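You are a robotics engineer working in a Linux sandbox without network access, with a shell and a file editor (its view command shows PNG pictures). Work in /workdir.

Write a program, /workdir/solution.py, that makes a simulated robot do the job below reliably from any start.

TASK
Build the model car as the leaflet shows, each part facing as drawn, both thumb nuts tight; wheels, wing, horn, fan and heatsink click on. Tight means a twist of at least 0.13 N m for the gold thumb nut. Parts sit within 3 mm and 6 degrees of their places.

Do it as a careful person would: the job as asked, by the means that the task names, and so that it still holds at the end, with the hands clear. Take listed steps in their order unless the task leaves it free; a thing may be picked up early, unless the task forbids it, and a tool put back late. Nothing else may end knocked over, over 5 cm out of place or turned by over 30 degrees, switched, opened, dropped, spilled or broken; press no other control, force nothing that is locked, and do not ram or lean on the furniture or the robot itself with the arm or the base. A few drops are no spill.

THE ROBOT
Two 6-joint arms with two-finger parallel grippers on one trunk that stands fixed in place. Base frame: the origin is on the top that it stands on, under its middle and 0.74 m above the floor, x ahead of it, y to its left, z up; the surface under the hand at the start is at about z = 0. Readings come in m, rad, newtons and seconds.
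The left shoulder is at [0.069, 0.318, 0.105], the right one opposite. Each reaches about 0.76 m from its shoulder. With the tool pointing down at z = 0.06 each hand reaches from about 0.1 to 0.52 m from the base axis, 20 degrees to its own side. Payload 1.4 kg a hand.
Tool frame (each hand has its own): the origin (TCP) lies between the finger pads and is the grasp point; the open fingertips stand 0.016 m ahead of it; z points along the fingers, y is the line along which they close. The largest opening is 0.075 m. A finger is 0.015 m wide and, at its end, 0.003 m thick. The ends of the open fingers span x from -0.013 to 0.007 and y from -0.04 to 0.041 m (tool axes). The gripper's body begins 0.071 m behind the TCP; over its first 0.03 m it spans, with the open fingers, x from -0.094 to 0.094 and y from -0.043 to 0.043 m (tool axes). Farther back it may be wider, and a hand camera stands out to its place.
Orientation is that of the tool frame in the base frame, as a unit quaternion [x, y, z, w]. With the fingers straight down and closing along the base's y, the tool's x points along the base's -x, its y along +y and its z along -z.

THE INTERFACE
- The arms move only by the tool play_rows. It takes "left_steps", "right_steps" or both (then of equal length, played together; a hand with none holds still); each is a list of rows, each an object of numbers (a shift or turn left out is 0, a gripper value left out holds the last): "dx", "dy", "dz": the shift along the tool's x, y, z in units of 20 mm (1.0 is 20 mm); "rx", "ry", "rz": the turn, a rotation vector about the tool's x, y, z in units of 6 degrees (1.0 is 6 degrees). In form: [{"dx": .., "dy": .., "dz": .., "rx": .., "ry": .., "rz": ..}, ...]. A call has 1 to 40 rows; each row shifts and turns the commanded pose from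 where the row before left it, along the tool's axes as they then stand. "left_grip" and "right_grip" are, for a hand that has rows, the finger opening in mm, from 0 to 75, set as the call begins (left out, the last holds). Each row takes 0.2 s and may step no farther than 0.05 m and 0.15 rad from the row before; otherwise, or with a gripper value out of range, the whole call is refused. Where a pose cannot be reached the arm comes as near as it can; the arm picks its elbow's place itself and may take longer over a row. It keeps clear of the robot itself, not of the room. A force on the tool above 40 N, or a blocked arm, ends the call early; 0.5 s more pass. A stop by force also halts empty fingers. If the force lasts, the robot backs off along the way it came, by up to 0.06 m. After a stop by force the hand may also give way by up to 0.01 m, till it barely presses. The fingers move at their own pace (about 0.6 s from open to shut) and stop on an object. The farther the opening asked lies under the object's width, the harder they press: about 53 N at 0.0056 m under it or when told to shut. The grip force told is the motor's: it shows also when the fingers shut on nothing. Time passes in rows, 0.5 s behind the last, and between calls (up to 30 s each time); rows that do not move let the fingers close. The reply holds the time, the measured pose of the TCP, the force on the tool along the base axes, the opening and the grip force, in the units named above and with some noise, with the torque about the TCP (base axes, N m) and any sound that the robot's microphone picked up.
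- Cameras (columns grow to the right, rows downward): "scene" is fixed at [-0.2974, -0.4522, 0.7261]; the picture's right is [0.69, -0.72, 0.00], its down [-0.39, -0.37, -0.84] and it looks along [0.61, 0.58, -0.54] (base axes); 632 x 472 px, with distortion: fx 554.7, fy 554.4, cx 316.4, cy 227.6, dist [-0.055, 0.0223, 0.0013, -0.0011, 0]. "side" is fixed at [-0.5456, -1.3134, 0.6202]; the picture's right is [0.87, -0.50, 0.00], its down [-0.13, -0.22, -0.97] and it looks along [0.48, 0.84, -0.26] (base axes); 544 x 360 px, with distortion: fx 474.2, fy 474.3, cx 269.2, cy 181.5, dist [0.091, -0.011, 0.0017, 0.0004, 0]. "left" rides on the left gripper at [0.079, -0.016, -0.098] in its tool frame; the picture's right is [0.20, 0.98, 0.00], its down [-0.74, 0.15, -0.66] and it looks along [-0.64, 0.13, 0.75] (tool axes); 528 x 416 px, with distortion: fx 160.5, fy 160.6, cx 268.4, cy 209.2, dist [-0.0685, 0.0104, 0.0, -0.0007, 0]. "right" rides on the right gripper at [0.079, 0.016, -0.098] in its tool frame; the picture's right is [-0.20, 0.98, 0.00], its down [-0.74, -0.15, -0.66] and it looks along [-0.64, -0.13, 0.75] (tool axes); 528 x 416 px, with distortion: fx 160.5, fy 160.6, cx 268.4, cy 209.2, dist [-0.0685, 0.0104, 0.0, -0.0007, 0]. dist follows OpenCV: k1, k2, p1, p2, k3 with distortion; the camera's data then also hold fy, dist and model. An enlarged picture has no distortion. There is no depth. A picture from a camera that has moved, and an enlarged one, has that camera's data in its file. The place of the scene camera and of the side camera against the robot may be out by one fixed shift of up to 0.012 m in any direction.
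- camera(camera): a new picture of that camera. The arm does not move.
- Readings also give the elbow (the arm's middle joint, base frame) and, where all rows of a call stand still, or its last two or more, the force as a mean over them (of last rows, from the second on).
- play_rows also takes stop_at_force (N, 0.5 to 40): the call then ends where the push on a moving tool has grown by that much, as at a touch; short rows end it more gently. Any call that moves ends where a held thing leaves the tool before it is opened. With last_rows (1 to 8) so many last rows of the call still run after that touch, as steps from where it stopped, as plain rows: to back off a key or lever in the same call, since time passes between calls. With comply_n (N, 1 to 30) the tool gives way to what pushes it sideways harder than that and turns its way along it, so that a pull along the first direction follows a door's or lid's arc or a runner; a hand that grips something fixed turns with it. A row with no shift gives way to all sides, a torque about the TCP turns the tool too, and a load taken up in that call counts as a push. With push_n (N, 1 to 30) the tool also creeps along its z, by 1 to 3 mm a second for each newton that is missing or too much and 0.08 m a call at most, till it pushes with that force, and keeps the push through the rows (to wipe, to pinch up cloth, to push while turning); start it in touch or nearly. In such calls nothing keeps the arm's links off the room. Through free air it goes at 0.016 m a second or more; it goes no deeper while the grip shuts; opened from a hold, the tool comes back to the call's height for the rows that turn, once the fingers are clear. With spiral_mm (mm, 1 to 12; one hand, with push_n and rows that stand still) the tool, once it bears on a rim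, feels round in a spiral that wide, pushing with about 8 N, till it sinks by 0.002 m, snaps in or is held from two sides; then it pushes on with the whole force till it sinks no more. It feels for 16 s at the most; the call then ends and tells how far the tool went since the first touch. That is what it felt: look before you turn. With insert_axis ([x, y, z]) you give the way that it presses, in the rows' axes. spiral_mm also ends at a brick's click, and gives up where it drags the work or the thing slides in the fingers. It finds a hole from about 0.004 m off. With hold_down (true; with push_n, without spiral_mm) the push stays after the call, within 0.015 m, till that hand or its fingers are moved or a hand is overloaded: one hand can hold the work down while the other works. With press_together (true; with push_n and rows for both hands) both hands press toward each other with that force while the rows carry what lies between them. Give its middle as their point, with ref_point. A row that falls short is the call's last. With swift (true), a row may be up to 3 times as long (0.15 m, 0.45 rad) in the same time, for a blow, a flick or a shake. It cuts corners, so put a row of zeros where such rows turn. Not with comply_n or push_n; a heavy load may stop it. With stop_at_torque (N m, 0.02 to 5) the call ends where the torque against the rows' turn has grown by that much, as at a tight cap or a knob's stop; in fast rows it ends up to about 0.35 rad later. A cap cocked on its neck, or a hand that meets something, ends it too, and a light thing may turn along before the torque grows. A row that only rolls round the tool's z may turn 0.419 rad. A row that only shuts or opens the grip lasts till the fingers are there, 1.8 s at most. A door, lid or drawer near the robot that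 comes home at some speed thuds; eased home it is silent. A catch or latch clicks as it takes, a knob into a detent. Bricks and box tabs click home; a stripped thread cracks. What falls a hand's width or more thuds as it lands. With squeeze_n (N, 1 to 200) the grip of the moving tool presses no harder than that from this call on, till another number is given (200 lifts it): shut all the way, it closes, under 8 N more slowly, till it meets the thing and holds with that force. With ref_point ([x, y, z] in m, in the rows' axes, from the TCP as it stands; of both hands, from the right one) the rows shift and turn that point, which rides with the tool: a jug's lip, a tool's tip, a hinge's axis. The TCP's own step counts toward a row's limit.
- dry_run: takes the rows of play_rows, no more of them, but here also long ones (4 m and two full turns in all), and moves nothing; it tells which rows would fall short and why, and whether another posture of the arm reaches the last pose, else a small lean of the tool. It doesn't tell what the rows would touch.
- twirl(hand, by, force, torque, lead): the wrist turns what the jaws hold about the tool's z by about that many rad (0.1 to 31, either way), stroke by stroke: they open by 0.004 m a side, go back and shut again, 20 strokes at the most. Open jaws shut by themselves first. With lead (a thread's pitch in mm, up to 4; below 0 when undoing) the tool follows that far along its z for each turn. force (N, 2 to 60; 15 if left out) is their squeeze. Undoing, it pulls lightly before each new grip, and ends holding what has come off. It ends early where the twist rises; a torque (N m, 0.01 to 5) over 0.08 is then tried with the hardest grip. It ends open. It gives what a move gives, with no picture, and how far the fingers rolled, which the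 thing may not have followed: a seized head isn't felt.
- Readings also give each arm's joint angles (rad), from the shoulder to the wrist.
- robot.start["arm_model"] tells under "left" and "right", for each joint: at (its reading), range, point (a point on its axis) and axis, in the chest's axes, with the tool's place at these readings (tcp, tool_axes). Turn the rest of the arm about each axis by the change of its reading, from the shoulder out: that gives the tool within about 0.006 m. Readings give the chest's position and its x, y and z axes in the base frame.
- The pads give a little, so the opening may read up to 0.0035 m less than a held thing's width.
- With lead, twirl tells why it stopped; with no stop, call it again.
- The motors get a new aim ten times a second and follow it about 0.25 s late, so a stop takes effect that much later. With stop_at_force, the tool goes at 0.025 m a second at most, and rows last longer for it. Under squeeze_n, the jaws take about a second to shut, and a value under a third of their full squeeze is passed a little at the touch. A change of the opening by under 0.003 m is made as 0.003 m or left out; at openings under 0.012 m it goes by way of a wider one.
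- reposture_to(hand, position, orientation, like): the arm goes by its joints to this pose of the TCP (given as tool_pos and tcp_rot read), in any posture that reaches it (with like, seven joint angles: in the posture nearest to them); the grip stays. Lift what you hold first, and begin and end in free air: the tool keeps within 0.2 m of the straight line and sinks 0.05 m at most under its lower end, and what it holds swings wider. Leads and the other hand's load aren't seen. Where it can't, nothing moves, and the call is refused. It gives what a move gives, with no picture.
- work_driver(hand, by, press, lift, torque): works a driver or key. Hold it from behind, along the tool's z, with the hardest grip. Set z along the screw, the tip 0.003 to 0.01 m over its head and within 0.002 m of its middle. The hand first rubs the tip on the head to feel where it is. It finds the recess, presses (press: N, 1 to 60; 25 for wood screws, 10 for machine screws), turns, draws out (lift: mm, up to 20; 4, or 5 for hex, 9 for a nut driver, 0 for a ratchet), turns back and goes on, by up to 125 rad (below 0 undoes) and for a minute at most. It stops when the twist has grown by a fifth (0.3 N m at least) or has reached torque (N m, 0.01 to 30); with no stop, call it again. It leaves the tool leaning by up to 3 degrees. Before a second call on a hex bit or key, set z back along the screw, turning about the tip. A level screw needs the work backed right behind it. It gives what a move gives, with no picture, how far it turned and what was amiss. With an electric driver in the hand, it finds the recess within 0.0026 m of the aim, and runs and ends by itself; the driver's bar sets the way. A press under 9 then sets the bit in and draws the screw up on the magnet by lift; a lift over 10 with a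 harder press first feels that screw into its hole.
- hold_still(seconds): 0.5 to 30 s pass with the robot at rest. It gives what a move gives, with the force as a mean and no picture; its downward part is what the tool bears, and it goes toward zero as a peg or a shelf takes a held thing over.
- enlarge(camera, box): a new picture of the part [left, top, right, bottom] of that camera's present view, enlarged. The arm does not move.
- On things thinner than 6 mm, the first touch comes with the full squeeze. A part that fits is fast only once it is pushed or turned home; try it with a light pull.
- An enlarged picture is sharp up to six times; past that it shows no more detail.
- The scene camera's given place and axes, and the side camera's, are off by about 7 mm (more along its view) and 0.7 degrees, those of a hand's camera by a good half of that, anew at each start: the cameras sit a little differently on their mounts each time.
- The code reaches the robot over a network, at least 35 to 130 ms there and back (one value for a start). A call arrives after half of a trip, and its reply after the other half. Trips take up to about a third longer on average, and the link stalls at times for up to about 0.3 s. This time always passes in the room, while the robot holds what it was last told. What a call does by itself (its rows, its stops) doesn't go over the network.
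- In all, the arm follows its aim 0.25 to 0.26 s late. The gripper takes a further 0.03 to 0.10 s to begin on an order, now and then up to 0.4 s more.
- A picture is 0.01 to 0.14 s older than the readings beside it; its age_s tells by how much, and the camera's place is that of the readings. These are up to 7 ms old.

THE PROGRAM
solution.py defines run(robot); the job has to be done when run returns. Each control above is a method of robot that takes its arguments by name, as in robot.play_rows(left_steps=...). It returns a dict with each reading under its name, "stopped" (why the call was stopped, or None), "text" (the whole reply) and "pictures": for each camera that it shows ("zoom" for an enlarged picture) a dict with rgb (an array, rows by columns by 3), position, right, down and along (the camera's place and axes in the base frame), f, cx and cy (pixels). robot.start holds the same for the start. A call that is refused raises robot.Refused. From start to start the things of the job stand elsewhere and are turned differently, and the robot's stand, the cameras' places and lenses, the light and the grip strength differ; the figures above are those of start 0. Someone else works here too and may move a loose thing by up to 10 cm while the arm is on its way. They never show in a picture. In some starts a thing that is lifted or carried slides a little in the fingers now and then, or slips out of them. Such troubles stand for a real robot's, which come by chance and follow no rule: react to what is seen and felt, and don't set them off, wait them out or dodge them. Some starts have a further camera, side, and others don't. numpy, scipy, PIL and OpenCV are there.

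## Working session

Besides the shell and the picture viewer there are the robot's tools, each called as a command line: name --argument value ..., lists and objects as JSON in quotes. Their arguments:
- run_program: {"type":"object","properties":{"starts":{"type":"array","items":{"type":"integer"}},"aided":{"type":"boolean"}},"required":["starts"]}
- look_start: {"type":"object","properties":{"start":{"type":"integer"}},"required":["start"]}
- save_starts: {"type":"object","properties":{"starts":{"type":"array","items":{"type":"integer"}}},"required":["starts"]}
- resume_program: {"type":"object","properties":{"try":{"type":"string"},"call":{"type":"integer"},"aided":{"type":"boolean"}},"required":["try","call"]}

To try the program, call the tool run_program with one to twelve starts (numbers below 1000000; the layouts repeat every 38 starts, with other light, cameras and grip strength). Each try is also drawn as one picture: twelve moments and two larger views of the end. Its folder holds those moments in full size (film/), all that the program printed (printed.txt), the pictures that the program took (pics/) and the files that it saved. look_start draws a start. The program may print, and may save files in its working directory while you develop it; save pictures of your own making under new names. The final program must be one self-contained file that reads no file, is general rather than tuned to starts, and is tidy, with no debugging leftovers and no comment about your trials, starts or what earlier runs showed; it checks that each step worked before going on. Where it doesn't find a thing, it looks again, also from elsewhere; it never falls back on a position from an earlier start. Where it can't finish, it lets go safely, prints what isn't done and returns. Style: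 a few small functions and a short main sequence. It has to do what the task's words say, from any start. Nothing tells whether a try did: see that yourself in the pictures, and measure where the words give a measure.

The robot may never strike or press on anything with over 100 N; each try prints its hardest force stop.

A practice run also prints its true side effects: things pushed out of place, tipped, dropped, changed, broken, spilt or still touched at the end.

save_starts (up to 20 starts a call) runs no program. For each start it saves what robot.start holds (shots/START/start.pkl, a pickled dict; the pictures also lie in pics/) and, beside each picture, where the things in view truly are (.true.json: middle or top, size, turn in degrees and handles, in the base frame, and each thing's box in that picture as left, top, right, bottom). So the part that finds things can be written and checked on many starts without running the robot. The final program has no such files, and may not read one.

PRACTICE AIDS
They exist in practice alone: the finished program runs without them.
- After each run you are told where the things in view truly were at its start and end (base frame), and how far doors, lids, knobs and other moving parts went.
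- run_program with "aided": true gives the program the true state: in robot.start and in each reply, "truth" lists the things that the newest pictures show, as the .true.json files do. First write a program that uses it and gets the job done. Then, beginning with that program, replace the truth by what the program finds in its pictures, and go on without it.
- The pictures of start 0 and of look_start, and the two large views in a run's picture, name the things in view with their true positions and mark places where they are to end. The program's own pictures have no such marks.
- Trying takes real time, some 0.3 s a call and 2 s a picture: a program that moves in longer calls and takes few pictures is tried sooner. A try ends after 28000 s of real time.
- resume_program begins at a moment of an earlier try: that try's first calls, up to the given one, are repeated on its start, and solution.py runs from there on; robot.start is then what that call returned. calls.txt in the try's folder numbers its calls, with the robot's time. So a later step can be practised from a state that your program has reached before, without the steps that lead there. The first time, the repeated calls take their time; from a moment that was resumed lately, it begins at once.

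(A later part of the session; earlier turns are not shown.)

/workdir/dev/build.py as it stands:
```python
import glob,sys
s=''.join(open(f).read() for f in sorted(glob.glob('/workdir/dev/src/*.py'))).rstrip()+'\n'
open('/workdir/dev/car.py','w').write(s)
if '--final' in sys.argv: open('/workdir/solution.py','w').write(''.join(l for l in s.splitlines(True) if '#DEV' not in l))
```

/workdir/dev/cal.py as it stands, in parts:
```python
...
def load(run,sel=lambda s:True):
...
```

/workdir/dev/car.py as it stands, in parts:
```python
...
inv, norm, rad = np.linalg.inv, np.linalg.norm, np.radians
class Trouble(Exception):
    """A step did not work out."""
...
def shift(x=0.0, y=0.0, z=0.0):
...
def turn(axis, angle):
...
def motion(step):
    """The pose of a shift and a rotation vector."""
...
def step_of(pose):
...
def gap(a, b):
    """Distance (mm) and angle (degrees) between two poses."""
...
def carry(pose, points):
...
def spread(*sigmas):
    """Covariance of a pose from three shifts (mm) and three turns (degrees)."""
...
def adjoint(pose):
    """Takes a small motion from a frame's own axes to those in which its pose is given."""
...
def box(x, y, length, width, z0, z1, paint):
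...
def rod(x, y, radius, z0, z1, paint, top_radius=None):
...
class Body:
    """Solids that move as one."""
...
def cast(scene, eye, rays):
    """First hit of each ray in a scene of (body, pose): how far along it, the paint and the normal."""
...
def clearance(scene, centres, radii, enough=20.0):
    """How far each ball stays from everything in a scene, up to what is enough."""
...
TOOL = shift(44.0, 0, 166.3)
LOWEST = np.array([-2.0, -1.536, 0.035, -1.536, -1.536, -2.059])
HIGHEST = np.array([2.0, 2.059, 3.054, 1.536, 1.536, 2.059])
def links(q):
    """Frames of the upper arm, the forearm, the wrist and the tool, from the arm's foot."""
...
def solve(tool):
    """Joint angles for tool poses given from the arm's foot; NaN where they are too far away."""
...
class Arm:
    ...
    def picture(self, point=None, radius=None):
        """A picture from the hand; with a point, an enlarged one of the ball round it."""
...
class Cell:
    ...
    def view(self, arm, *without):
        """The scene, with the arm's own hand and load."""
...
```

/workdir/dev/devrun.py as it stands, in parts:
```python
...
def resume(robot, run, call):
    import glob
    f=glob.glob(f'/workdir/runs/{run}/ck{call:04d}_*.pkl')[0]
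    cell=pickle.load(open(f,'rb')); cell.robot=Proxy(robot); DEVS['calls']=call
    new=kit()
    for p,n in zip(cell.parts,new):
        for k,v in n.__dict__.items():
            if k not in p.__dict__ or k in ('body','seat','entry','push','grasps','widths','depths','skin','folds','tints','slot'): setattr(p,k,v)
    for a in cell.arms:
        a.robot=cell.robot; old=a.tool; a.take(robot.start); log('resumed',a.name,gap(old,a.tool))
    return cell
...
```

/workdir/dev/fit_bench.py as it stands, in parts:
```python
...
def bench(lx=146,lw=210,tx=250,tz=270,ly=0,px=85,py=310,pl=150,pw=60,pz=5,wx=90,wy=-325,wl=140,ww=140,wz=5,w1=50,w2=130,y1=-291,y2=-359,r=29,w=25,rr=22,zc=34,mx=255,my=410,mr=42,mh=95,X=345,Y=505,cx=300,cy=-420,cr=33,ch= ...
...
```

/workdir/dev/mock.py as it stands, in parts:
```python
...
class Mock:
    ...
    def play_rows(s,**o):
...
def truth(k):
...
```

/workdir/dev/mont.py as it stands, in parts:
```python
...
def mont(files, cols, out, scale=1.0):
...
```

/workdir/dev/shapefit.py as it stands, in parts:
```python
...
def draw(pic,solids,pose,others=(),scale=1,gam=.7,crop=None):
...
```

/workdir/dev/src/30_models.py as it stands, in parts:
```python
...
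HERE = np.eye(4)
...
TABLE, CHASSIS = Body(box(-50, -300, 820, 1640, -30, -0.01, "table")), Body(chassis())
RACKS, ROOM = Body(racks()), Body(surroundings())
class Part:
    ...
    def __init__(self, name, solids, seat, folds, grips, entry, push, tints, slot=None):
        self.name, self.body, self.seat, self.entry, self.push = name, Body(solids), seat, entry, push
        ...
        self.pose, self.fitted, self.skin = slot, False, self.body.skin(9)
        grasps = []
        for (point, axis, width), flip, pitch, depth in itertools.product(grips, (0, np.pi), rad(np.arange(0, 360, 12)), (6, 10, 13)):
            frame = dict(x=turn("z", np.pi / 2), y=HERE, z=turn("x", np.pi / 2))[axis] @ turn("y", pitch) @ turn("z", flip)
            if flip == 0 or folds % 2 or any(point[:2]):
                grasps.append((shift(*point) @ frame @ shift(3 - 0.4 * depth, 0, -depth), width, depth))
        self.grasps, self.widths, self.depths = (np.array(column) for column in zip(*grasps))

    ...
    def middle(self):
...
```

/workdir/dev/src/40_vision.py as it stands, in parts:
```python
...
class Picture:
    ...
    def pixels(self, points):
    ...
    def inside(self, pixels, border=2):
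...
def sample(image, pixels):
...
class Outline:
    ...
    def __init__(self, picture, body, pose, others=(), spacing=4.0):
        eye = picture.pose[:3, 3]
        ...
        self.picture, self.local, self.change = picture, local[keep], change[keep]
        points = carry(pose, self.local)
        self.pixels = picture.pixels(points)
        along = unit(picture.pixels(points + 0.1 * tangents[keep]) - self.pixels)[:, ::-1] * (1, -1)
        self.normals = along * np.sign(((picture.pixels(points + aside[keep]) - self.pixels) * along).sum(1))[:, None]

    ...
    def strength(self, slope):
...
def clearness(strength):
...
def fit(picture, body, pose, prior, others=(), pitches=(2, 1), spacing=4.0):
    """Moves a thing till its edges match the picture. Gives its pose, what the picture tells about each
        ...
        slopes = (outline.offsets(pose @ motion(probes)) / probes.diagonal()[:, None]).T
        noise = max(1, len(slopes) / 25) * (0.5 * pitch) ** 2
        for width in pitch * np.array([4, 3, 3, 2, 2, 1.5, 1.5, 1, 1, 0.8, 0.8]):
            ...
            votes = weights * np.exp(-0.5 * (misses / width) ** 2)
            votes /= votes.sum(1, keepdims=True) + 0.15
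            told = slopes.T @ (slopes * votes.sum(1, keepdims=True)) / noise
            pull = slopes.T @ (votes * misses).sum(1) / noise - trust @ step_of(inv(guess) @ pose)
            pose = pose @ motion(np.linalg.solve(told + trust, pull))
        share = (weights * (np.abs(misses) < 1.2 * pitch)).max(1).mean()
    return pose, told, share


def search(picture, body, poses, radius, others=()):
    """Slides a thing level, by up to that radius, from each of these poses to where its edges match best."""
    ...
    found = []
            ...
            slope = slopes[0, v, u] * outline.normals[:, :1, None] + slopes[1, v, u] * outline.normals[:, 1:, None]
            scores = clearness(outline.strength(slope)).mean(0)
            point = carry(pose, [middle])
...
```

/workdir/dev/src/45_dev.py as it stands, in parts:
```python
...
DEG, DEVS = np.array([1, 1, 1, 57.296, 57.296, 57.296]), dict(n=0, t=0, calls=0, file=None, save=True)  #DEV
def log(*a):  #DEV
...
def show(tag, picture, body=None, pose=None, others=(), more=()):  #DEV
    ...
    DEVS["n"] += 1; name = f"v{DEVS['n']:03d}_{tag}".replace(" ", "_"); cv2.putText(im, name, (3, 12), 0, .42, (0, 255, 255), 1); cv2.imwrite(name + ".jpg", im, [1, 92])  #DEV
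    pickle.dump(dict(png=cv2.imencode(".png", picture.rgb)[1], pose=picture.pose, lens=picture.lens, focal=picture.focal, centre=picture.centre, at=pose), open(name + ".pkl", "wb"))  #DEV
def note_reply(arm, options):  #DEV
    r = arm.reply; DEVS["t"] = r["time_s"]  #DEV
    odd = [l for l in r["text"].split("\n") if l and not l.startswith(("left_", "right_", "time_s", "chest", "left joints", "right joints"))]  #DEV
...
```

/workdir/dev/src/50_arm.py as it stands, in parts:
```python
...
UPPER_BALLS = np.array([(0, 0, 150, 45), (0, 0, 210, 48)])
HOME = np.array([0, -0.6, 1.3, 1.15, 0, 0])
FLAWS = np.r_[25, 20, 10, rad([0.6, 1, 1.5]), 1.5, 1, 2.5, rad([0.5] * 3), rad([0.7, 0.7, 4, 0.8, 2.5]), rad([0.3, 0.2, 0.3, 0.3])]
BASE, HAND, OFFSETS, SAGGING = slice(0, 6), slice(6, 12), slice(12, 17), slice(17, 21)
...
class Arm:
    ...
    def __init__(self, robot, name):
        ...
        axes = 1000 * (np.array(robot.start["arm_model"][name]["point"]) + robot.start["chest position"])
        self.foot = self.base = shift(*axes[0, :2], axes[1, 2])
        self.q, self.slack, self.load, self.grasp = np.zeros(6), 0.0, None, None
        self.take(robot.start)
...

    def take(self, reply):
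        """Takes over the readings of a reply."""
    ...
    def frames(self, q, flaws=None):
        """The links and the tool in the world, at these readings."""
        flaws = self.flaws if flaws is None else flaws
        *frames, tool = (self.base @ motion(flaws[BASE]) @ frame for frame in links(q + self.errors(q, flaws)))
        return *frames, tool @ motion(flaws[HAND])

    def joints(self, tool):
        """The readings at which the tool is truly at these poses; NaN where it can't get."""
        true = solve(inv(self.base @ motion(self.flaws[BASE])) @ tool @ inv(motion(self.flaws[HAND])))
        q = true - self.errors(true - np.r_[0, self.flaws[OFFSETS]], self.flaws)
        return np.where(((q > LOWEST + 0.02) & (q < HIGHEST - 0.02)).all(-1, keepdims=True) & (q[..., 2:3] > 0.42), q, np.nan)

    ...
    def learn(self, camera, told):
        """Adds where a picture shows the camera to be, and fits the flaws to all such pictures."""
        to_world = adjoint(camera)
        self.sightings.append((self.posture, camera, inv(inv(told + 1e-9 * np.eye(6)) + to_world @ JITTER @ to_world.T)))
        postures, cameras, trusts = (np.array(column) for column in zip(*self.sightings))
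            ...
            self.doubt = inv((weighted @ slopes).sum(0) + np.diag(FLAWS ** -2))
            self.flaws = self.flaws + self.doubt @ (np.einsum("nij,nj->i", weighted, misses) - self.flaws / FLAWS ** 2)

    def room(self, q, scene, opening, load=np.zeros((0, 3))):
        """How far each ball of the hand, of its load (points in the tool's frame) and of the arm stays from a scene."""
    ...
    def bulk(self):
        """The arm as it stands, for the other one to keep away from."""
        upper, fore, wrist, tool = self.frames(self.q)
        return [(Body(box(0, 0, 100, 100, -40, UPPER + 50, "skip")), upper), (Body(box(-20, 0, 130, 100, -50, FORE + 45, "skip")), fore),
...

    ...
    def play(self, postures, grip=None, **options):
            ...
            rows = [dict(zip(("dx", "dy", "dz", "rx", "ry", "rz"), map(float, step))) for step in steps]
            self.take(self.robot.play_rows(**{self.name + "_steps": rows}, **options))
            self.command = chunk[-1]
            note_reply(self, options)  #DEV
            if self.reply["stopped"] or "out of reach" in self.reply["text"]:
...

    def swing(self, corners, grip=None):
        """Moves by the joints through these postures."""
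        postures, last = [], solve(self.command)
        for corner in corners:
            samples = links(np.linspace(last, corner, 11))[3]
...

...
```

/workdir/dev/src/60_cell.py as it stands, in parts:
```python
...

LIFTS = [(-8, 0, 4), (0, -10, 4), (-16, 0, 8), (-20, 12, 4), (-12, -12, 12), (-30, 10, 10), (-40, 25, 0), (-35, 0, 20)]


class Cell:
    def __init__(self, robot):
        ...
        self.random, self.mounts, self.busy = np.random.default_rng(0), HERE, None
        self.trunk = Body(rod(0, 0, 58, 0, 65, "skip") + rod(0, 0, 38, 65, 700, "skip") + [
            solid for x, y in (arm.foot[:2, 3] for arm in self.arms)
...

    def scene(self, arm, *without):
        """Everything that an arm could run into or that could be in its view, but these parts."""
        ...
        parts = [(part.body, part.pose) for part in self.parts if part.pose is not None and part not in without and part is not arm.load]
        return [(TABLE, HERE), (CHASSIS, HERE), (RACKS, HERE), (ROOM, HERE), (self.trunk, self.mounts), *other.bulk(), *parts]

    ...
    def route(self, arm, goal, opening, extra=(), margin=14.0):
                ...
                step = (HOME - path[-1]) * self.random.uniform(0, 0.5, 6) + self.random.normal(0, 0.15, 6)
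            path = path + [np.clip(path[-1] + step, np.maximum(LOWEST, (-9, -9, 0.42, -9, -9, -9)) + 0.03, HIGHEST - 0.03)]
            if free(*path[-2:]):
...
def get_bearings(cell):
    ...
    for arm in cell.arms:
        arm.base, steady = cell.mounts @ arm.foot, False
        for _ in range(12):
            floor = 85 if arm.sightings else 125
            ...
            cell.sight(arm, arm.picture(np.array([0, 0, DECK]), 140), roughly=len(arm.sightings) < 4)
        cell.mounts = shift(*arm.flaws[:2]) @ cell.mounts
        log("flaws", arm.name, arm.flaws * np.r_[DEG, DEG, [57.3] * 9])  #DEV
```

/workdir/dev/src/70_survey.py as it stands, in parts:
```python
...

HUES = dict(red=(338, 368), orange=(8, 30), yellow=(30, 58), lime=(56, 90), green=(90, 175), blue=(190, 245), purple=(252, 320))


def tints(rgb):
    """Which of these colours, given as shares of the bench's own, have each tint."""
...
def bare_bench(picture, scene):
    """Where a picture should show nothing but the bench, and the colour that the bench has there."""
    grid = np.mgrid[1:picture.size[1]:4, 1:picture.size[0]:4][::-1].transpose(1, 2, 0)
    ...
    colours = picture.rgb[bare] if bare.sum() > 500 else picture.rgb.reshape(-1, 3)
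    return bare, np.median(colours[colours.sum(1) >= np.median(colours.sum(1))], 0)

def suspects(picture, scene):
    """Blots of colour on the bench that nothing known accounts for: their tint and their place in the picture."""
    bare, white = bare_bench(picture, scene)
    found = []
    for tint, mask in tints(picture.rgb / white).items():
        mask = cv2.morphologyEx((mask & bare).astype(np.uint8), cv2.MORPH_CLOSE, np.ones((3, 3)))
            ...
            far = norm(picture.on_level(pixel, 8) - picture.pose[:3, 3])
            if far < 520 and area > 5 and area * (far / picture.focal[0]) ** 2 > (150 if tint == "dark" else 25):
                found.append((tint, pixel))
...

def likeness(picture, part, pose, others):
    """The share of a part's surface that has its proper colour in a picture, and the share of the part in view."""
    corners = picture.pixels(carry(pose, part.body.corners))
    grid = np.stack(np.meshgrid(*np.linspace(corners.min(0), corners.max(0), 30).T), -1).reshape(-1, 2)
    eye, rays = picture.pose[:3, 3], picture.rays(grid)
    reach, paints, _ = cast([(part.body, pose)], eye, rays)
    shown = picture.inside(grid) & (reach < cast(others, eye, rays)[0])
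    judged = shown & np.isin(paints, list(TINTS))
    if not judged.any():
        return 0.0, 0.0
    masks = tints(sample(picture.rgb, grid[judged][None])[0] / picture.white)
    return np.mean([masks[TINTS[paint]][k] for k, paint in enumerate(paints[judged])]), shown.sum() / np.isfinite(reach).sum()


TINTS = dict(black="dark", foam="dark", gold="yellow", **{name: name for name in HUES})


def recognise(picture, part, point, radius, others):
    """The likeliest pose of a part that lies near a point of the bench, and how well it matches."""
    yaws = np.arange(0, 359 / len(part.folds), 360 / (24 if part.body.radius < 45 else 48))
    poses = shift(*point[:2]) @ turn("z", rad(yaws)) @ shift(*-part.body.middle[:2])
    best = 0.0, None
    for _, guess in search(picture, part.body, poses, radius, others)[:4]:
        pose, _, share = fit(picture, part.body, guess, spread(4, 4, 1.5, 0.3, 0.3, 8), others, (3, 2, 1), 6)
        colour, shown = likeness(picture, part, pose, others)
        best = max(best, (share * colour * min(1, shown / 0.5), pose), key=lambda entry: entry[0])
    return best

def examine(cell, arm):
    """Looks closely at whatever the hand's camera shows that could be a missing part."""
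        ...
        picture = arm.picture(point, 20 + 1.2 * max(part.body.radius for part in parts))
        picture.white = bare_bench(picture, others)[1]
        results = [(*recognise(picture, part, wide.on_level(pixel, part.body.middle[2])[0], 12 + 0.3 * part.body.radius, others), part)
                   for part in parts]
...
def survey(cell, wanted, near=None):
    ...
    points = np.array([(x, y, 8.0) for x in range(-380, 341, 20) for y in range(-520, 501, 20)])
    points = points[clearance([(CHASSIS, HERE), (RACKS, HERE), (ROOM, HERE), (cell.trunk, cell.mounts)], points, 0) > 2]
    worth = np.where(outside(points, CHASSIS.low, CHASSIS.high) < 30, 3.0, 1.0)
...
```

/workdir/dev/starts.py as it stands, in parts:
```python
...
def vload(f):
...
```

```bash
cd /workdir; export OMP_NUM_THREADS=1 OPENBLAS_NUM_THREADS=1; python3 - <<'E'
p='dev/src/40_vision.py'; s=open(p).read()
s=s.replace('''        points = carry(pose, self.local)
        self.pixels = picture.pixels(points)
''','''        points, plain = carry(pose, self.local), ~self.change.any(1)
        self.pixels, self.counts = picture.pixels(points), np.where(plain, min(1, 0.6 * (~plain).sum() / (plain.sum() + 1) + 0.1), 1)
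''')
s=s.replace('''            votes /= votes.sum(1, keepdims=True) + 0.15
''','''            votes *= outline.counts[:, None] / (votes.sum(1, keepdims=True) + 0.15)
''')
s=s.replace("share = (weights * (np.abs(misses) < 1.2 * pitch)).max(1).mean()","share = np.average((weights * (np.abs(misses) < 1.2 * pitch)).max(1), weights=outline.counts)")
s=s.replace("scores = clearness(outline.strength(slope)).mean(0)","scores = np.average(clearness(outline.strength(slope)), 0, outline.counts)")
s=s.replace("noise = max(1, len(slopes) / 25)","noise = max(1, outline.counts.sum() / 25)")
open(p,'w').write(s)
p='dev/src/45_dev.py'; s=open(p).read()
s=s.replace("at=pose), open","at=pose, extra=[(k if k else b, q) for b, q in others for k in [{id(TABLE): 'TABLE', id(CHASSIS): 'CHASSIS', id(RACKS): 'RACKS', id(ROOM): 'ROOM'}.get(id(b), getattr(b, 'name', None))]]), open")
open(p,'w').write(s)
p='dev/src/30_models.py'; s=open(p).read()
s=s.replace("        grasps = []\n","        self.body.name = name  #DEV\n        grasps = []\n")
open(p,'w').write(s)
p='dev/src/70_survey.py'; s=open(p).read()
a=s.index("def likeness("); b=s.index("def examine(")
s=s[:a]+'''def likeness(picture, part, pose, others):
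    """How well a picture has a part's colours where they should be; less if little of the part is in view."""
    corners = picture.pixels(carry(pose, part.body.corners))
    grid = np.stack(np.meshgrid(*np.linspace(corners.min(0), corners.max(0), 36).T), -1).reshape(-1, 2)
    eye, rays = picture.pose[:3, 3], picture.rays(grid)
    reach, paints, _ = cast([(part.body, pose)], eye, rays)
    shown = picture.inside(grid) & (reach < cast(others, eye, rays)[0])
    if shown.sum() < 20:
        return 0.0
    masks = tints(sample(picture.rgb, grid[shown][None])[0] / bare_bench(picture, others)[1])
    proper = [masks[TINTS[paint]][k] for k, paint in enumerate(paints[shown]) if paint in TINTS]
    return np.mean(proper or 0) * min(1, masks[part.tints[-1]].mean() / 0.02) * min(1, 1.5 * shown.sum() / np.isfinite(reach).sum())


def recognise(picture, part, point, radius, others):
    """The likeliest pose of a part that lies near a point of the bench, and how well it matches."""
    yaws = np.arange(0, 359 / len(part.folds), 360 / (24 if part.body.radius < 45 else 48))
    poses = shift(*point[:2]) @ turn("z", rad(yaws)) @ shift(*-part.body.middle[:2])
    best = 0.0, None
    for _, guess in search(picture, part.body, poses, radius, others)[:4]:
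        pose, _, share = fit(picture, part.body, guess, spread(4, 4, 2, 0.3, 0.3, 8), others, (3, 2, 1), 6)
        best = max(best, (share * likeness(picture, part, pose, others), pose), key=lambda entry: entry[0])
    return best


'''+s[b:]
s=s.replace("purple=(252, 320))\n",'purple=(252, 320))\nTINTS = dict(black="dark", foam="dark", gold="yellow", **{name: name for name in HUES})\n')
s=s.replace("        picture.white = bare_bench(picture, others)[1]\n","")
s=s.replace("/ bare_bench(picture, others)[1])","/ picture.white)")
s=s.replace('''    """Where a picture should show nothing but the bench, and the colour that the bench has there."""''','''    """Where a picture should show nothing but the bench. Notes the colour that the bench has there."""''')
s=s.replace("    return bare, np.median(colours[colours.sum(1) >= np.median(colours.sum(1))], 0)","    picture.white = np.median(colours[colours.sum(1) >= np.median(colours.sum(1))], 0)\n    return bare")
s=s.replace("    bare, white = bare_bench(picture, scene)\n    found = []\n    for tint, mask in tints(picture.rgb / white)","    bare, found = bare_bench(picture, scene), []\n    for tint, mask in tints(picture.rgb / picture.white)")
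s=s.replace("        results = [(*recognise","        bare_bench(picture, others)\n        results = [(*recognise")
s=s.replace("if far < 520 and area > 5","if far < 520 and picture.inside(pixel, 10) and area > 5")
s=s.replace("12 + 0.3 * part.body.radius","14 + 0.4 * part.body.radius")
open(p,'w').write(s)
E
python3 dev/build.py; cat > dev/t7.py <<'E'
from mock import *
import glob
ims=[]
for f in sorted(sum([glob.glob(a) for a in sys.argv[1:]],[])):
    p=vload(f); st=int(f.split('start')[1].split('/')[0]); T=truth(st); name=' '.join(f.split('/')[-1].split('_')[2:-1]); part=[t for t in T if t.name==name][0]
    if p.at is None: continue
    others=[(TABLE,HERE),(CHASSIS,HERE),(RACKS,HERE),(ROOM,HERE)]+[(t.body,t.pose) for t in T if t.pose is not None and t.name!=name]
    bare_bench(p,others); m,pose=recognise(p,part,carry(p.at,[part.body.middle])[0],14+.4*part.body.radius,others)
    if pose is None: continue
    e=min((carry(pose,[part.body.middle])[0]-t.middle for t in T if t.name==name and t.pose is not None),key=norm,default=np.zeros(3))
    if m>.25 or norm(e)<8: print(f[9:-4],round(m,2),round(likeness(p,part,pose,others),2),e)
    if name=='heatsink': ims.append(draw(p,part.body,pose,others,1))
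if ims: mont(ims[:12],4,'/tmp/a.png',.8)
E
python3 dev/t7.py 'runs/014_start*/v*_heatsink*.pkl' 'runs/014_start*/v*_fan_0.[2-9]*.pkl' 'runs/014_start*/v*_servo_0.[2-9]*.pkl' 'runs/014_start*/v*_bumper_0.[2-9]*.pkl'
```

```text
start0/v016_blue_heatsink_0.54 0.52 0.99 [ 1.39 -2.51 -1.15]
start0/v034_dark_bumper_0.75 0.82 0.99 [-4.15  0.1  -4.65]
start1/v017_blue_heatsink_0.37 0.46 0.95 [-1.52  1.16 -3.1 ]
start1/v023_red_servo_0.61 0.61 0.95 [ 3.42  2.75 -1.94]
start1/v035_dark_bumper_0.47 0.45 0.6 [-1.18  0.54 -0.37]
start25/v020_blue_heatsink_0.64 0.45 0.84 [ 0.46  1.73 -3.13]
start25/v024_dark_bumper_0.27 0.26 0.86 [-260.    -42.99    1.62]
start25/v038_dark_bumper_0.54 0.53 0.94 [-0.14 -0.83  0.84]
start25/v041_orange_fan_0.71 0.72 0.98 [-0.65  3.35  0.11]
start25/v067_red_servo_0.53 0.55 0.91 [ 8.69  3.67 -4.65]
start30/v043_dark_bumper_0.52 0.55 0.68 [3.37 1.14 2.  ]
start30/v056_orange_fan_0.72 0.72 1.0 [-3.26 -3.18 -4.37]
start30/v064_blue_heatsink_0.18 0.21 0.65 [-4.49  0.   -0.34]
start30/v081_red_servo_0.61 0.62 0.89 [0. 0. 0.]
start30/v083_blue_heatsink_0.16 0.17 0.27 [ 1.11 -2.04  0.07]
start30/v092_blue_heatsink_0.20 0.26 0.86 [-1.66 -0.69 -3.57]
start30/v098_blue_heatsink_0.28 0.38 0.74 [-0.71  0.76 -0.73]
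start30/v102_blue_heatsink_0.44 0.46 0.59 [ 2.48  1.66 -2.36]
```

View /tmp/a.png

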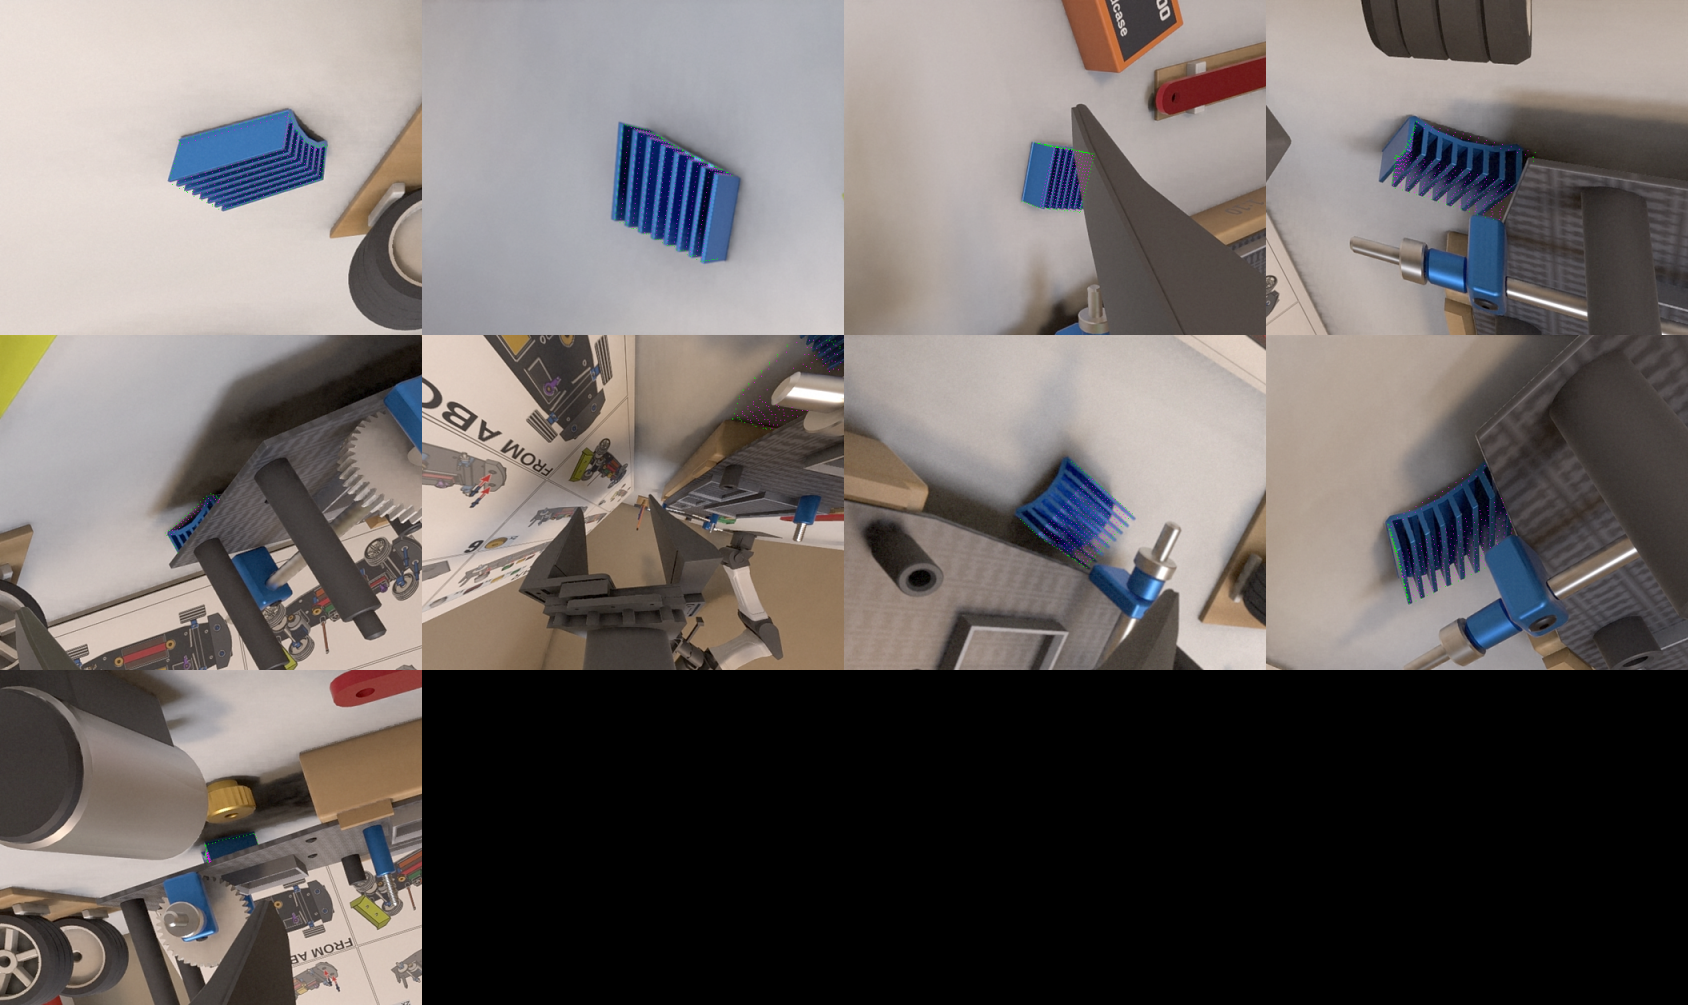

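```bash
cd /workdir; export OMP_NUM_THREADS=1 OPENBLAS_NUM_THREADS=1; python3 - <<'E'
p='dev/src/50_arm.py'; s=open(p).read()
s=s.replace("self.foot = self.base = shift(*axes[0, :2], axes[1, 2])","self.foot = self.base = shift(*axes[0, :2], axes[1, 2])\n        self.trim = HERE")
s=s.replace("*frames, tool = (self.base @ motion(flaws[BASE]) @ frame","*frames, tool = (self.trim @ self.base @ motion(flaws[BASE]) @ frame")
s=s.replace("true = solve(inv(self.base @ motion(self.flaws[BASE]))","true = solve(inv(self.trim @ self.base @ motion(self.flaws[BASE]))")
s=s.replace("        to_world = adjoint(camera)\n","        self.trim, to_world = HERE, adjoint(camera)\n")
s=s.replace("misses) - self.flaws / FLAWS ** 2)\n","misses) - self.flaws / FLAWS ** 2)\n        self.trim = camera @ inv(self.tool @ self.mount)\n")
s=s.replace("        postures, last = [], solve(self.command)\n","        postures, last, self.trim = [], solve(self.command), HERE\n")
s=s.replace('''        """The arm as it stands, for the other one to keep away from."""
        upper, fore, wrist, tool = self.frames(self.q)''','''        """The arm in its resting posture, for the other one to keep away from."""
        upper, fore, wrist, tool = self.frames(HOME)''')
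s=s.replace("            self.take(self.robot.play_rows(","            before = self.q  #DEV\n            self.take(self.robot.play_rows(")
s=s.replace("            note_reply(self, options)  #DEV","            note_reply(self, options, before, chunk)  #DEV")
open(p,'w').write(s)
p='dev/src/45_dev.py'; s=open(p).read()
s=s.replace("def note_reply(arm, options):  #DEV\n","def note_reply(arm, options, before=None, chunk=None):  #DEV\n    if DEVS['save'] and before is not None: pickle.dump(dict(call=DEVS['calls'], arm=arm.name, before=before, cmd=solve(chunk), q=arm.q, options=options, load=arm.load and arm.load.name, force=arm.reply[arm.name + '_contact_force'], stopped=arm.reply['stopped']), open('trace.pkl', 'ab'))  #DEV\n")
open(p,'w').write(s)
p='dev/src/60_cell.py'; s=open(p).read()
a=s.index("        self.trunk = Body("); b=s.index("    def scene(")
s=s[:a].rstrip()+"\n\n"+s[b:]
s=s.replace("(ROOM, HERE), (self.trunk, self.mounts), *other.bulk(), *parts]","(ROOM, HERE), *self.robot_body(), *other.bulk(), *parts]")
s=s.replace("    def scene(self","""    def robot_body(self):
        return [(TRUNK, self.mounts)] + [(FOOT, arm.base @ shift(*arm.flaws[:2], -arm.foot[2, 3])) for arm in self.arms]

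    def scene(self""")
s=s.replace("LIFTS = [",'''TRUNK = Body(rod(0, 0, 62, 0, 65, "skip") + rod(0, 0, 40, 65, 700, "skip"))
FOOT = Body(box(-35, 0, 84, 212, 0, 10, "skip") + box(-20, 0, 115, 84, 0, 100, "skip"))
LIFTS = [''')
s=s.replace("        arm.base, steady = cell.mounts @ arm.foot, False\n","        arm.base, steady = cell.mounts @ arm.foot, False\n")
s=s.replace("        cell.mounts = shift(*arm.flaws[:2]) @ cell.mounts\n","        cell.mounts = shift(*(arm.frames(WORKING)[3] - arm.base @ links(WORKING)[3])[:2, 3]) @ cell.mounts\n")
s=s.replace("class Cell:","class Cell:").replace("LIFTS = [","WORKING = np.array([0, 0.45, 1.3, 1.4, 0, 0])\nLIFTS = [")
s=s.replace('        log("flaws", arm.name','        log("mounts", step_of(inv(cell.mounts)) * DEG)  #DEV\n        log("flaws", arm.name')
open(p,'w').write(s)
p='dev/src/70_survey.py'; s=open(p).read()
s=s.replace("(cell.trunk, cell.mounts)]","*cell.robot_body()]")
open(p,'w').write(s)
p='dev/src/30_models.py'; s=open(p).read()
s=s.replace('''                grasps.append((shift(*point) @ frame @ shift(3 - 0.4 * depth, 0, -depth), width, depth))
        self.grasps, self.widths, self.depths = (np.array(column) for column in zip(*grasps))''','''                awkward = (np.arccos(-frame[2, 2]) / 0.8) ** 2 + (depth - 6) ** 2 / 30 + norm(point[:2]) / 15
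                grasps.append((shift(*point) @ frame @ shift(3 - 0.4 * depth, 0, -depth), width, awkward))
        self.grasps, self.widths, self.awkward = (np.array(column) for column in zip(*grasps))''')
open(p,'w').write(s)
p='dev/devrun.py'; s=open(p).read()
s=s.replace("'depths'","'awkward'")
open(p,'w').write(s)
E
cat > dev/src/80_plan.py <<'E'
# ---------------------------------------------------------------- choosing grasps

class Stop:
    """A pose of a part, the way (shifts from that pose) by which it leaves or arrives, and what each grasp costs there."""

    def __init__(self, cell, arm, part, pose, way, slack, wanted=True):
        self.arm, self.pose, self.way = arm, pose, np.array(way, float)
        tools = pose @ part.folds[:, None] @ part.grasps
        openings = np.broadcast_to(np.minimum(part.widths + slack, 75), tools.shape[:2])
        costs, scene = np.where(wanted, np.zeros(tools.shape[:2]), np.inf), cell.scene(arm, part)
        for offset in along(self.way, 12):
            live = np.isfinite(costs)
            q = arm.joints(shift(*offset) @ tools[live])
            cost, fine = np.full(len(q), np.inf), ~np.isnan(q[:, 0])
            if fine.any():
                q, opening = q[fine], openings[live][fine]
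                room = arm.room(q, scene, opening)
                room = (room - np.where(np.arange(room.shape[1]) < arm.balls[:, 4].nonzero()[0].size, 0, 3)).min(1)
                cramped = np.exp(-np.minimum(q - np.maximum(LOWEST, STRAIGHT), HIGHEST - q) / 0.08).sum(1)
                clear = (room > 0.5) & (arm.room(q, [(part.body, pose)], opening).min(1) > 0)
                cost[fine] = np.where(clear, 6 / (np.abs(room) + 0.3) + 5 * cramped, np.inf)
            costs[live] = np.maximum(costs[live], cost)
        self.costs, self.folds = costs.min(0), part.folds[costs.argmin(0)]


def along(way, spacing):
    return np.concatenate([way[:1]] + [np.linspace(a, b, 2 + int(norm(b - a) / spacing))[1:] for a, b in zip(way, way[1:])])


def ways_out(cell, arm, part, pose):
    """The ways by which a part can be taken off the bench: straight up, or else first sideways."""
    scene, skin = cell.scene(arm, part)[1:], carry(pose, part.skin)
    if part.slot is not None and gap(pose, part.slot)[0] < 8:
        return [[(0, 0, 0), (0, 0, 35)]]

    def free(way):
        room = clearance(scene, skin + along(np.array(way), 5)[:, None], 0)
        return room.min() > min(2, room[0].min() - 0.5)

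    if free([(0, 0, 0), (0, 0, 40)]):
        return [[(0, 0, 0), (0, 0, 40)]]
    sides = [[[(0, 0, 0), (*far * side, 0), (*far * side, 40)] for far in range(10, 120, 10)] for side in turn("z", rad(range(0, 360, 20)))[:, :2, 0]]
    return sorted(filter(None, (next(filter(free, ways), None) for ways in sides)), key=lambda way: norm(way[1]))[:9]


def seat_way(part):
    return [(0, 0, 0), part.seat[:3, 2] * (part.entry + 14)]


def cheapest(part, starts, ends):
    """The best of all moves between these stops: (cost, start, end, number of the grasp)."""
    moves = [(start.costs + end.costs + part.awkward, start, end) for start in starts for end in ends if start.arm is end.arm]
    return min(((costs.min(), start, end, costs.argmin()) for costs, start, end in moves), key=lambda move: move[0], default=(np.inf,))


def plan(cell, part):
    """The next move for a part: to its seat if that goes well with one grasp, or else to a better place on the bench."""
    starts = [Stop(cell, arm, part, part.pose, way, 8) for arm in cell.arms for way in ways_out(cell, arm, part, part.pose)]
    ends = [Stop(cell, arm, part, part.seat, seat_way(part), 5) for arm in cell.arms]
    best = cheapest(part, starts, ends)
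    ideal = min((end.costs + part.awkward).min() for end in ends)
    total, draw = best[0], cell.random.normal
    log("  direct", part.name, best[0], "ideal", ideal, [min((s.costs + part.awkward).min() for s in starts if s.arm is a) for a in cell.arms if starts])  #DEV
    for attempt in range(400):
        if total < ideal + 6 + attempt / 12 and (attempt == 0 or attempt > 25):
            break
        spot = cell.mounts @ shift(draw(290, 90), cell.random.choice([-230, 0, 0, 230]) + draw(0, 90))
        pose = spot @ turn("z", cell.random.uniform(0, 2 * np.pi)) @ shift(*-part.body.middle[:2])
        if abs(pose[0, 3] + 40) > 330 or clearance(cell.scene(cell.arms[0], part)[1:], carry(pose, part.skin), 0, 30.0).min() < 30:
            continue
        stops = [Stop(cell, arm, part, pose, [(0, 0, 0), (0, 0, 30)], 14,
                      np.isfinite([stop.costs for stop in starts + ends if stop.arm is arm]).any(0)) for arm in cell.arms]
        move = cheapest(part, starts, stops)
        if move[0] / 2 + cheapest(part, stops, ends)[0] + 3 < total:
            total, best = move[0] / 2 + cheapest(part, stops, ends)[0] + 3, move
    if not np.isfinite(total):
        raise Trouble(f"no grasp takes the {part.name} to its seat")
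    log("  plan", part.name, best[1].arm.name, "total", total, "seat" if best[2].pose is part.seat else best[2].pose[:2, 3], "way", best[1].way[-1], "width", part.widths[best[3]], "tilt", np.degrees(np.arccos(-part.grasps[best[3]][2, 2])), "awk", part.awkward[best[3]], best[1].costs[best[3]], best[2].costs[best[3]])  #DEV
    return best[1:]


E
python3 - <<'E'
p='/workdir/dev/src/50_arm.py'; s=open(p).read()
s=s.replace("HOME = np.array(","STRAIGHT = np.array([-9, -9, 0.4, -9, -9, -9])\nHOME = np.array(")
s=s.replace("((q > LOWEST + 0.02) & (q < HIGHEST - 0.02)).all(-1, keepdims=True) & (q[..., 2:3] > 0.42)","((q > np.maximum(LOWEST, STRAIGHT) + 0.01) & (q < HIGHEST - 0.01)).all(-1, keepdims=True)")
open(p,'w').write(s)
p='/workdir/dev/src/60_cell.py'; s=open(p).read()
s=s.replace("np.maximum(LOWEST, (-9, -9, 0.42, -9, -9, -9))","np.maximum(LOWEST, STRAIGHT)")
open(p,'w').write(s)
import glob
for p in glob.glob('/workdir/dev/src/*.py'):
    s=open(p).read(); s=s.replace("np.maximum(LOWEST, STRAIGHT)","LOWEST").replace("STRAIGHT = np.array([-9, -9, 0.4, -9, -9, -9])\n","").replace("[-2.0, -1.536, 0.035,","[-2.0, -1.536, 0.4,"); open(p,'w').write(s)
E
python3 dev/build.py; cat > dev/t8.py <<'E'
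from mock import *
car.DEVS['save']=False
def world(k):
    m=Mock(k); cell=Cell(m); cell.mounts=m.world
    for a in cell.arms: a.base=m.world@a.foot
    cell.parts=truth(k); return cell
if __name__=='__main__':
  for k in map(int,sys.argv[1:]):
    cell=world(k); print('== layout',k)
    for p in cell.parts:
        if p.pose is not None:
            try:
                for _ in range(3):
                    s,e,g=plan(cell,p); p.pose=e.pose
                    if e.pose is p.seat: break
            except Trouble as t: print('TROUBLE',t)
        p.pose=p.seat
E
time python3 dev/t8.py 0 | cut -c1-200
```

```text
== layout 0
[0 t0 c2]   direct servo 2.19 ideal 1.53 [np.float64(0.8032052011857216), np.float64(inf)]
[0 t0 c2]   plan servo left total 2.19 seat way [ 0.  0. 40.] width 40 tilt 12.0 awk 0.6 0.49 1.1
[0 t0 c2]   direct receiver 4.53 ideal 3.84 [np.float64(1.442011997606737), np.float64(inf)]
[0 t0 c2]   plan receiver left total 4.53 seat way [ 0.  0. 40.] width 36 tilt 0.0 awk 1.63 0.63 2.26
[0 t0 c2]   direct speed controller 3.33 ideal 2.84 [np.float64(1.1457596181688228), np.float64(inf)]
[0 t0 c2]   plan speed controller left total 3.33 seat way [ 0.  0. 40.] width 34 tilt 0.0 awk 1.63 0.49 1.21
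[0 t0 c3]   direct motor 3.7 ideal 3.13 [np.float64(0.37531456817284153), np.float64(0.4027596108214654)]
[0 t0 c3]   plan motor left total 3.7 seat way [ 0.  0. 40.] width 36.0 tilt 12.0 awk 0.6 0.35 2.74
[0 t0 c3]   direct battery 3.29 ideal 2.79 [np.float64(1.1476861933666593), np.float64(1.6859652216848284)]
[0 t0 c3]   plan battery left total 3.29 seat way [ 0.  0. 40.] width 46 tilt 0.0 awk 1.63 0.5 1.16
[0 t0 c3]   direct fan 9.86 ideal 4.86 [np.float64(3.234069304350296), np.float64(inf)]
[0 t0 c3]   plan fan left total 9.86 seat way [ 0.  0. 40.] width 28 tilt 24.0 awk 1.91 1.33 6.63
[0 t0 c3]   direct horn inf ideal 3.7 [np.float64(3.5809599698814862), np.float64(inf)]
[0 t0 c4]   plan horn left total 11.27 [-154.45 -202.4 ] way [ 0.  0. 40.] width 16 tilt 0.0 awk 1.63 1.95 1.86
[0 t0 c4]   direct horn 5.55 ideal 3.7 [np.float64(3.4844177144207316), np.float64(3.4957509909257753)]
[0 t0 c4]   plan horn left total 5.55 seat way [ 0.  0. 40.] width 16 tilt 0.0 awk 1.63 1.85 2.07
[0 t0 c4]   direct heatsink inf ideal 1.95 [np.float64(inf), np.float64(1.94922503547424)]
[0 t0 c4]   plan heatsink right total 8.16 [-193.87 -205.84] way [ 0.  0. 40.] width 30.0 tilt 12.0 awk 1.7 0.79 0.79
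[0 t0 c5]   direct heatsink 3.52 ideal 1.95 [np.float64(1.6800704083305926), np.float64(1.6870865737668557)]
[0 t0 c5]   plan heatsink left total 3.52 seat way [ 0.  0. 40.] width 27.2 tilt 12.0 awk 1.7 0.9 0.91
[0 t0 c5]   direct bumper inf ideal inf [np.float64(2.861743201983674), np.float64(inf)]
TROUBLE no grasp takes the bumper to its seat
[0 t0 c9]   direct strap inf ideal inf [np.float64(1.6822993531648316), np.float64(2.828842191926092)]
TROUBLE no grasp takes the strap to its seat
[0 t0 c12]   direct thumb nut 3.58 ideal 1.18 [np.float64(2.633543337214242), np.float64(inf)]
[0 t0 c12]   plan thumb nut left total 3.58 seat way [ 0.  0. 40.] width 22 tilt 24.0 awk 0.81 1.83 0.95
[0 t0 c13]   direct thumb nut 3.08 ideal 1.2 [np.float64(2.1424415657971916), np.float64(inf)]
[0 t0 c13]   plan thumb nut left total 3.08 seat way [ 0.  0. 40.] width 22 tilt 0.0 awk 0.53 1.61 0.94
[0 t0 c13]   direct wing inf ideal 0.67 [np.float64(inf), np.float64(inf)]
TROUBLE no grasp takes the wing to its seat
[0 t0 c16]   direct aerial 0.97 ideal 0.52 [np.float64(0.6225777515772284), np.float64(inf)]
[0 t0 c16]   plan aerial left total 0.97 seat way [ 0.  0. 35.] width 4.4 tilt 24.0 awk 0.27 0.35 0.35
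[0 t0 c16]   direct body post 1.51 ideal 0.49 [np.float64(0.6264266747453264), np.float64(inf)]
[0 t0 c16]   plan body post left total 1.51 seat way [ 0.  0. 35.] width 6.9 tilt 24.0 awk 0.81 0.35 0.35
[0 t0 c17]   direct body post 1.54 ideal 0.45 [np.float64(0.6462531840604846), np.float64(inf)]
[0 t0 c17]   plan body post left total 1.54 seat way [ 0.  0. 35.] width 6.9 tilt 24.0 awk 0.81 0.38 0.35
[0 t0 c18]   direct wheel 3.45 ideal 1.22 [np.float64(2.8479626571253394), np.float64(3.9089276641880977)]
[0 t0 c18]   plan wheel left total 3.45 seat way [ 0.  0. 35.] width 58 tilt 36.0 awk 0.62 2.23 0.6
[0 t0 c18]   direct wheel 1.66 ideal 0.63 [np.float64(1.2247815896672885), np.float64(1.2227747495898438)]
[0 t0 c18]   plan wheel right total 1.66 seat way [ 0.  0. 35.] width 58 tilt 36.0 awk 0.62 0.61 0.44
[0 t0 c19]   direct wheel 9.26 ideal 5.02 [np.float64(8.644053116498101), np.float64(8.653378118399699)]
[0 t0 c19]   plan wheel left total 9.26 seat way [ 0.  0. 35.] width 58 tilt 120.0 awk 7.39 1.29 0.58
[0 t0 c19]   direct wheel inf ideal inf [np.float64(8.922817431513877), np.float64(5.9389509490633525)]
TROUBLE no grasp takes the wheel to its seat
real	0m21.383s
user	0m20.942s
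sys	0m0.285s
```

```bash
cd /workdir; export OMP_NUM_THREADS=1 OPENBLAS_NUM_THREADS=1; python3 - <<'E'
import sys,glob; sys.path.insert(0,'/workdir/dev')
from starts import *
W=[p for p in kit() if p.name=='wing'][0]
ims=[]
for f in sorted(glob.glob('runs/014_*/v*wing_0.[2-9]*.pkl'))[:4]:
    p=vload(f); ims.append(draw(p,W.body,p.at,[TAB],1.5))
mont(ims,2,'/tmp/a.png')
E
grep -n "wing" dev/fit_parts.py | cut -c1-400; sed -n '/__main__/,$p' dev/fit_parts.py | cut -c1-240
```

```text
22:def wing(w=70,t=2.5,p0=0,p1=3,y0=-22,y1=22,lh=19,lt=2.5,hr=3.3,hx=25,e0=-25,e1=24,eh=22,ef=10,em=-5,ly=-22):
30: motor=('006_start25',range(0,4),'motor'),battery=('006_start25',range(8,12),'battery'),heatsink=('006_start25',range(20,24),'heatsink'),wing=('006_start25',range(32,36),'wing'))
if __name__=='__main__':
    import inspect,time
    L=json.load(open('dev/layouts.json')); ims=[]
    for name in sys.argv[1].split(','):
        run,idx,word=SPEC[name]; pics=load(run); pics=[pics[i] for i in idx]; build=globals()[name]
        P={k:v.default for k,v in inspect.signature(build).parameters.items()}; S=build(**P)
        t=[t for t in L[run.split('start')[1]] if word in t['name']]
        c=np.array(pics[0].tag[1] if isinstance(pics[0].tag,tuple) else t[0]['centre'])*1000-[390,230,0]
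        z=dict(strap=10,post=5,aerial=5).get(name,0); co=np.concatenate([s.corners for s in S]); mid=(co.min(0)+co.max(0))/2*[1,1,0]
        t0=time.time(); hy=[shift(c[0],c[1],z)@turn('z',a)@shift(*-mid) for a in rad(np.arange(0,360,10))]
        res=[search(p,S,hy,8,[TABLE]) for p in pics]; t0=(time.time()-t0)/len(pics)
        best=max(((np.mean([fit(p,S,r[k][1],spread(3,3,1,1,1,6),[TABLE],(3,2))[2] for p in pics]),r[k][1]) for r in res[:3] for k in range(2)),key=lambda e:e[0])
        print(name,round(best[0],2),'search s',round(t0,2),end=' ')
        P,poses=shapefit(build,P,pics,[best[1]]*len(pics),fixed=dict(esc=('w','l','h','y')).get(name,()),sig=.7,camsig=(.3,.1),pitches=(5,4,3,2,1.5,1.5),share_pose=[0]*len(pics))
        print('   at',poses[0][:3,3].round(1),'truth',c)
        for i in (0,2): ims.append(cv2.resize(draw(pics[i],build(**P),poses[i],[TABLE],1),(500,394),interpolation=cv2.INTER_AREA))
    mont(ims,4,'pics/m.png')
```

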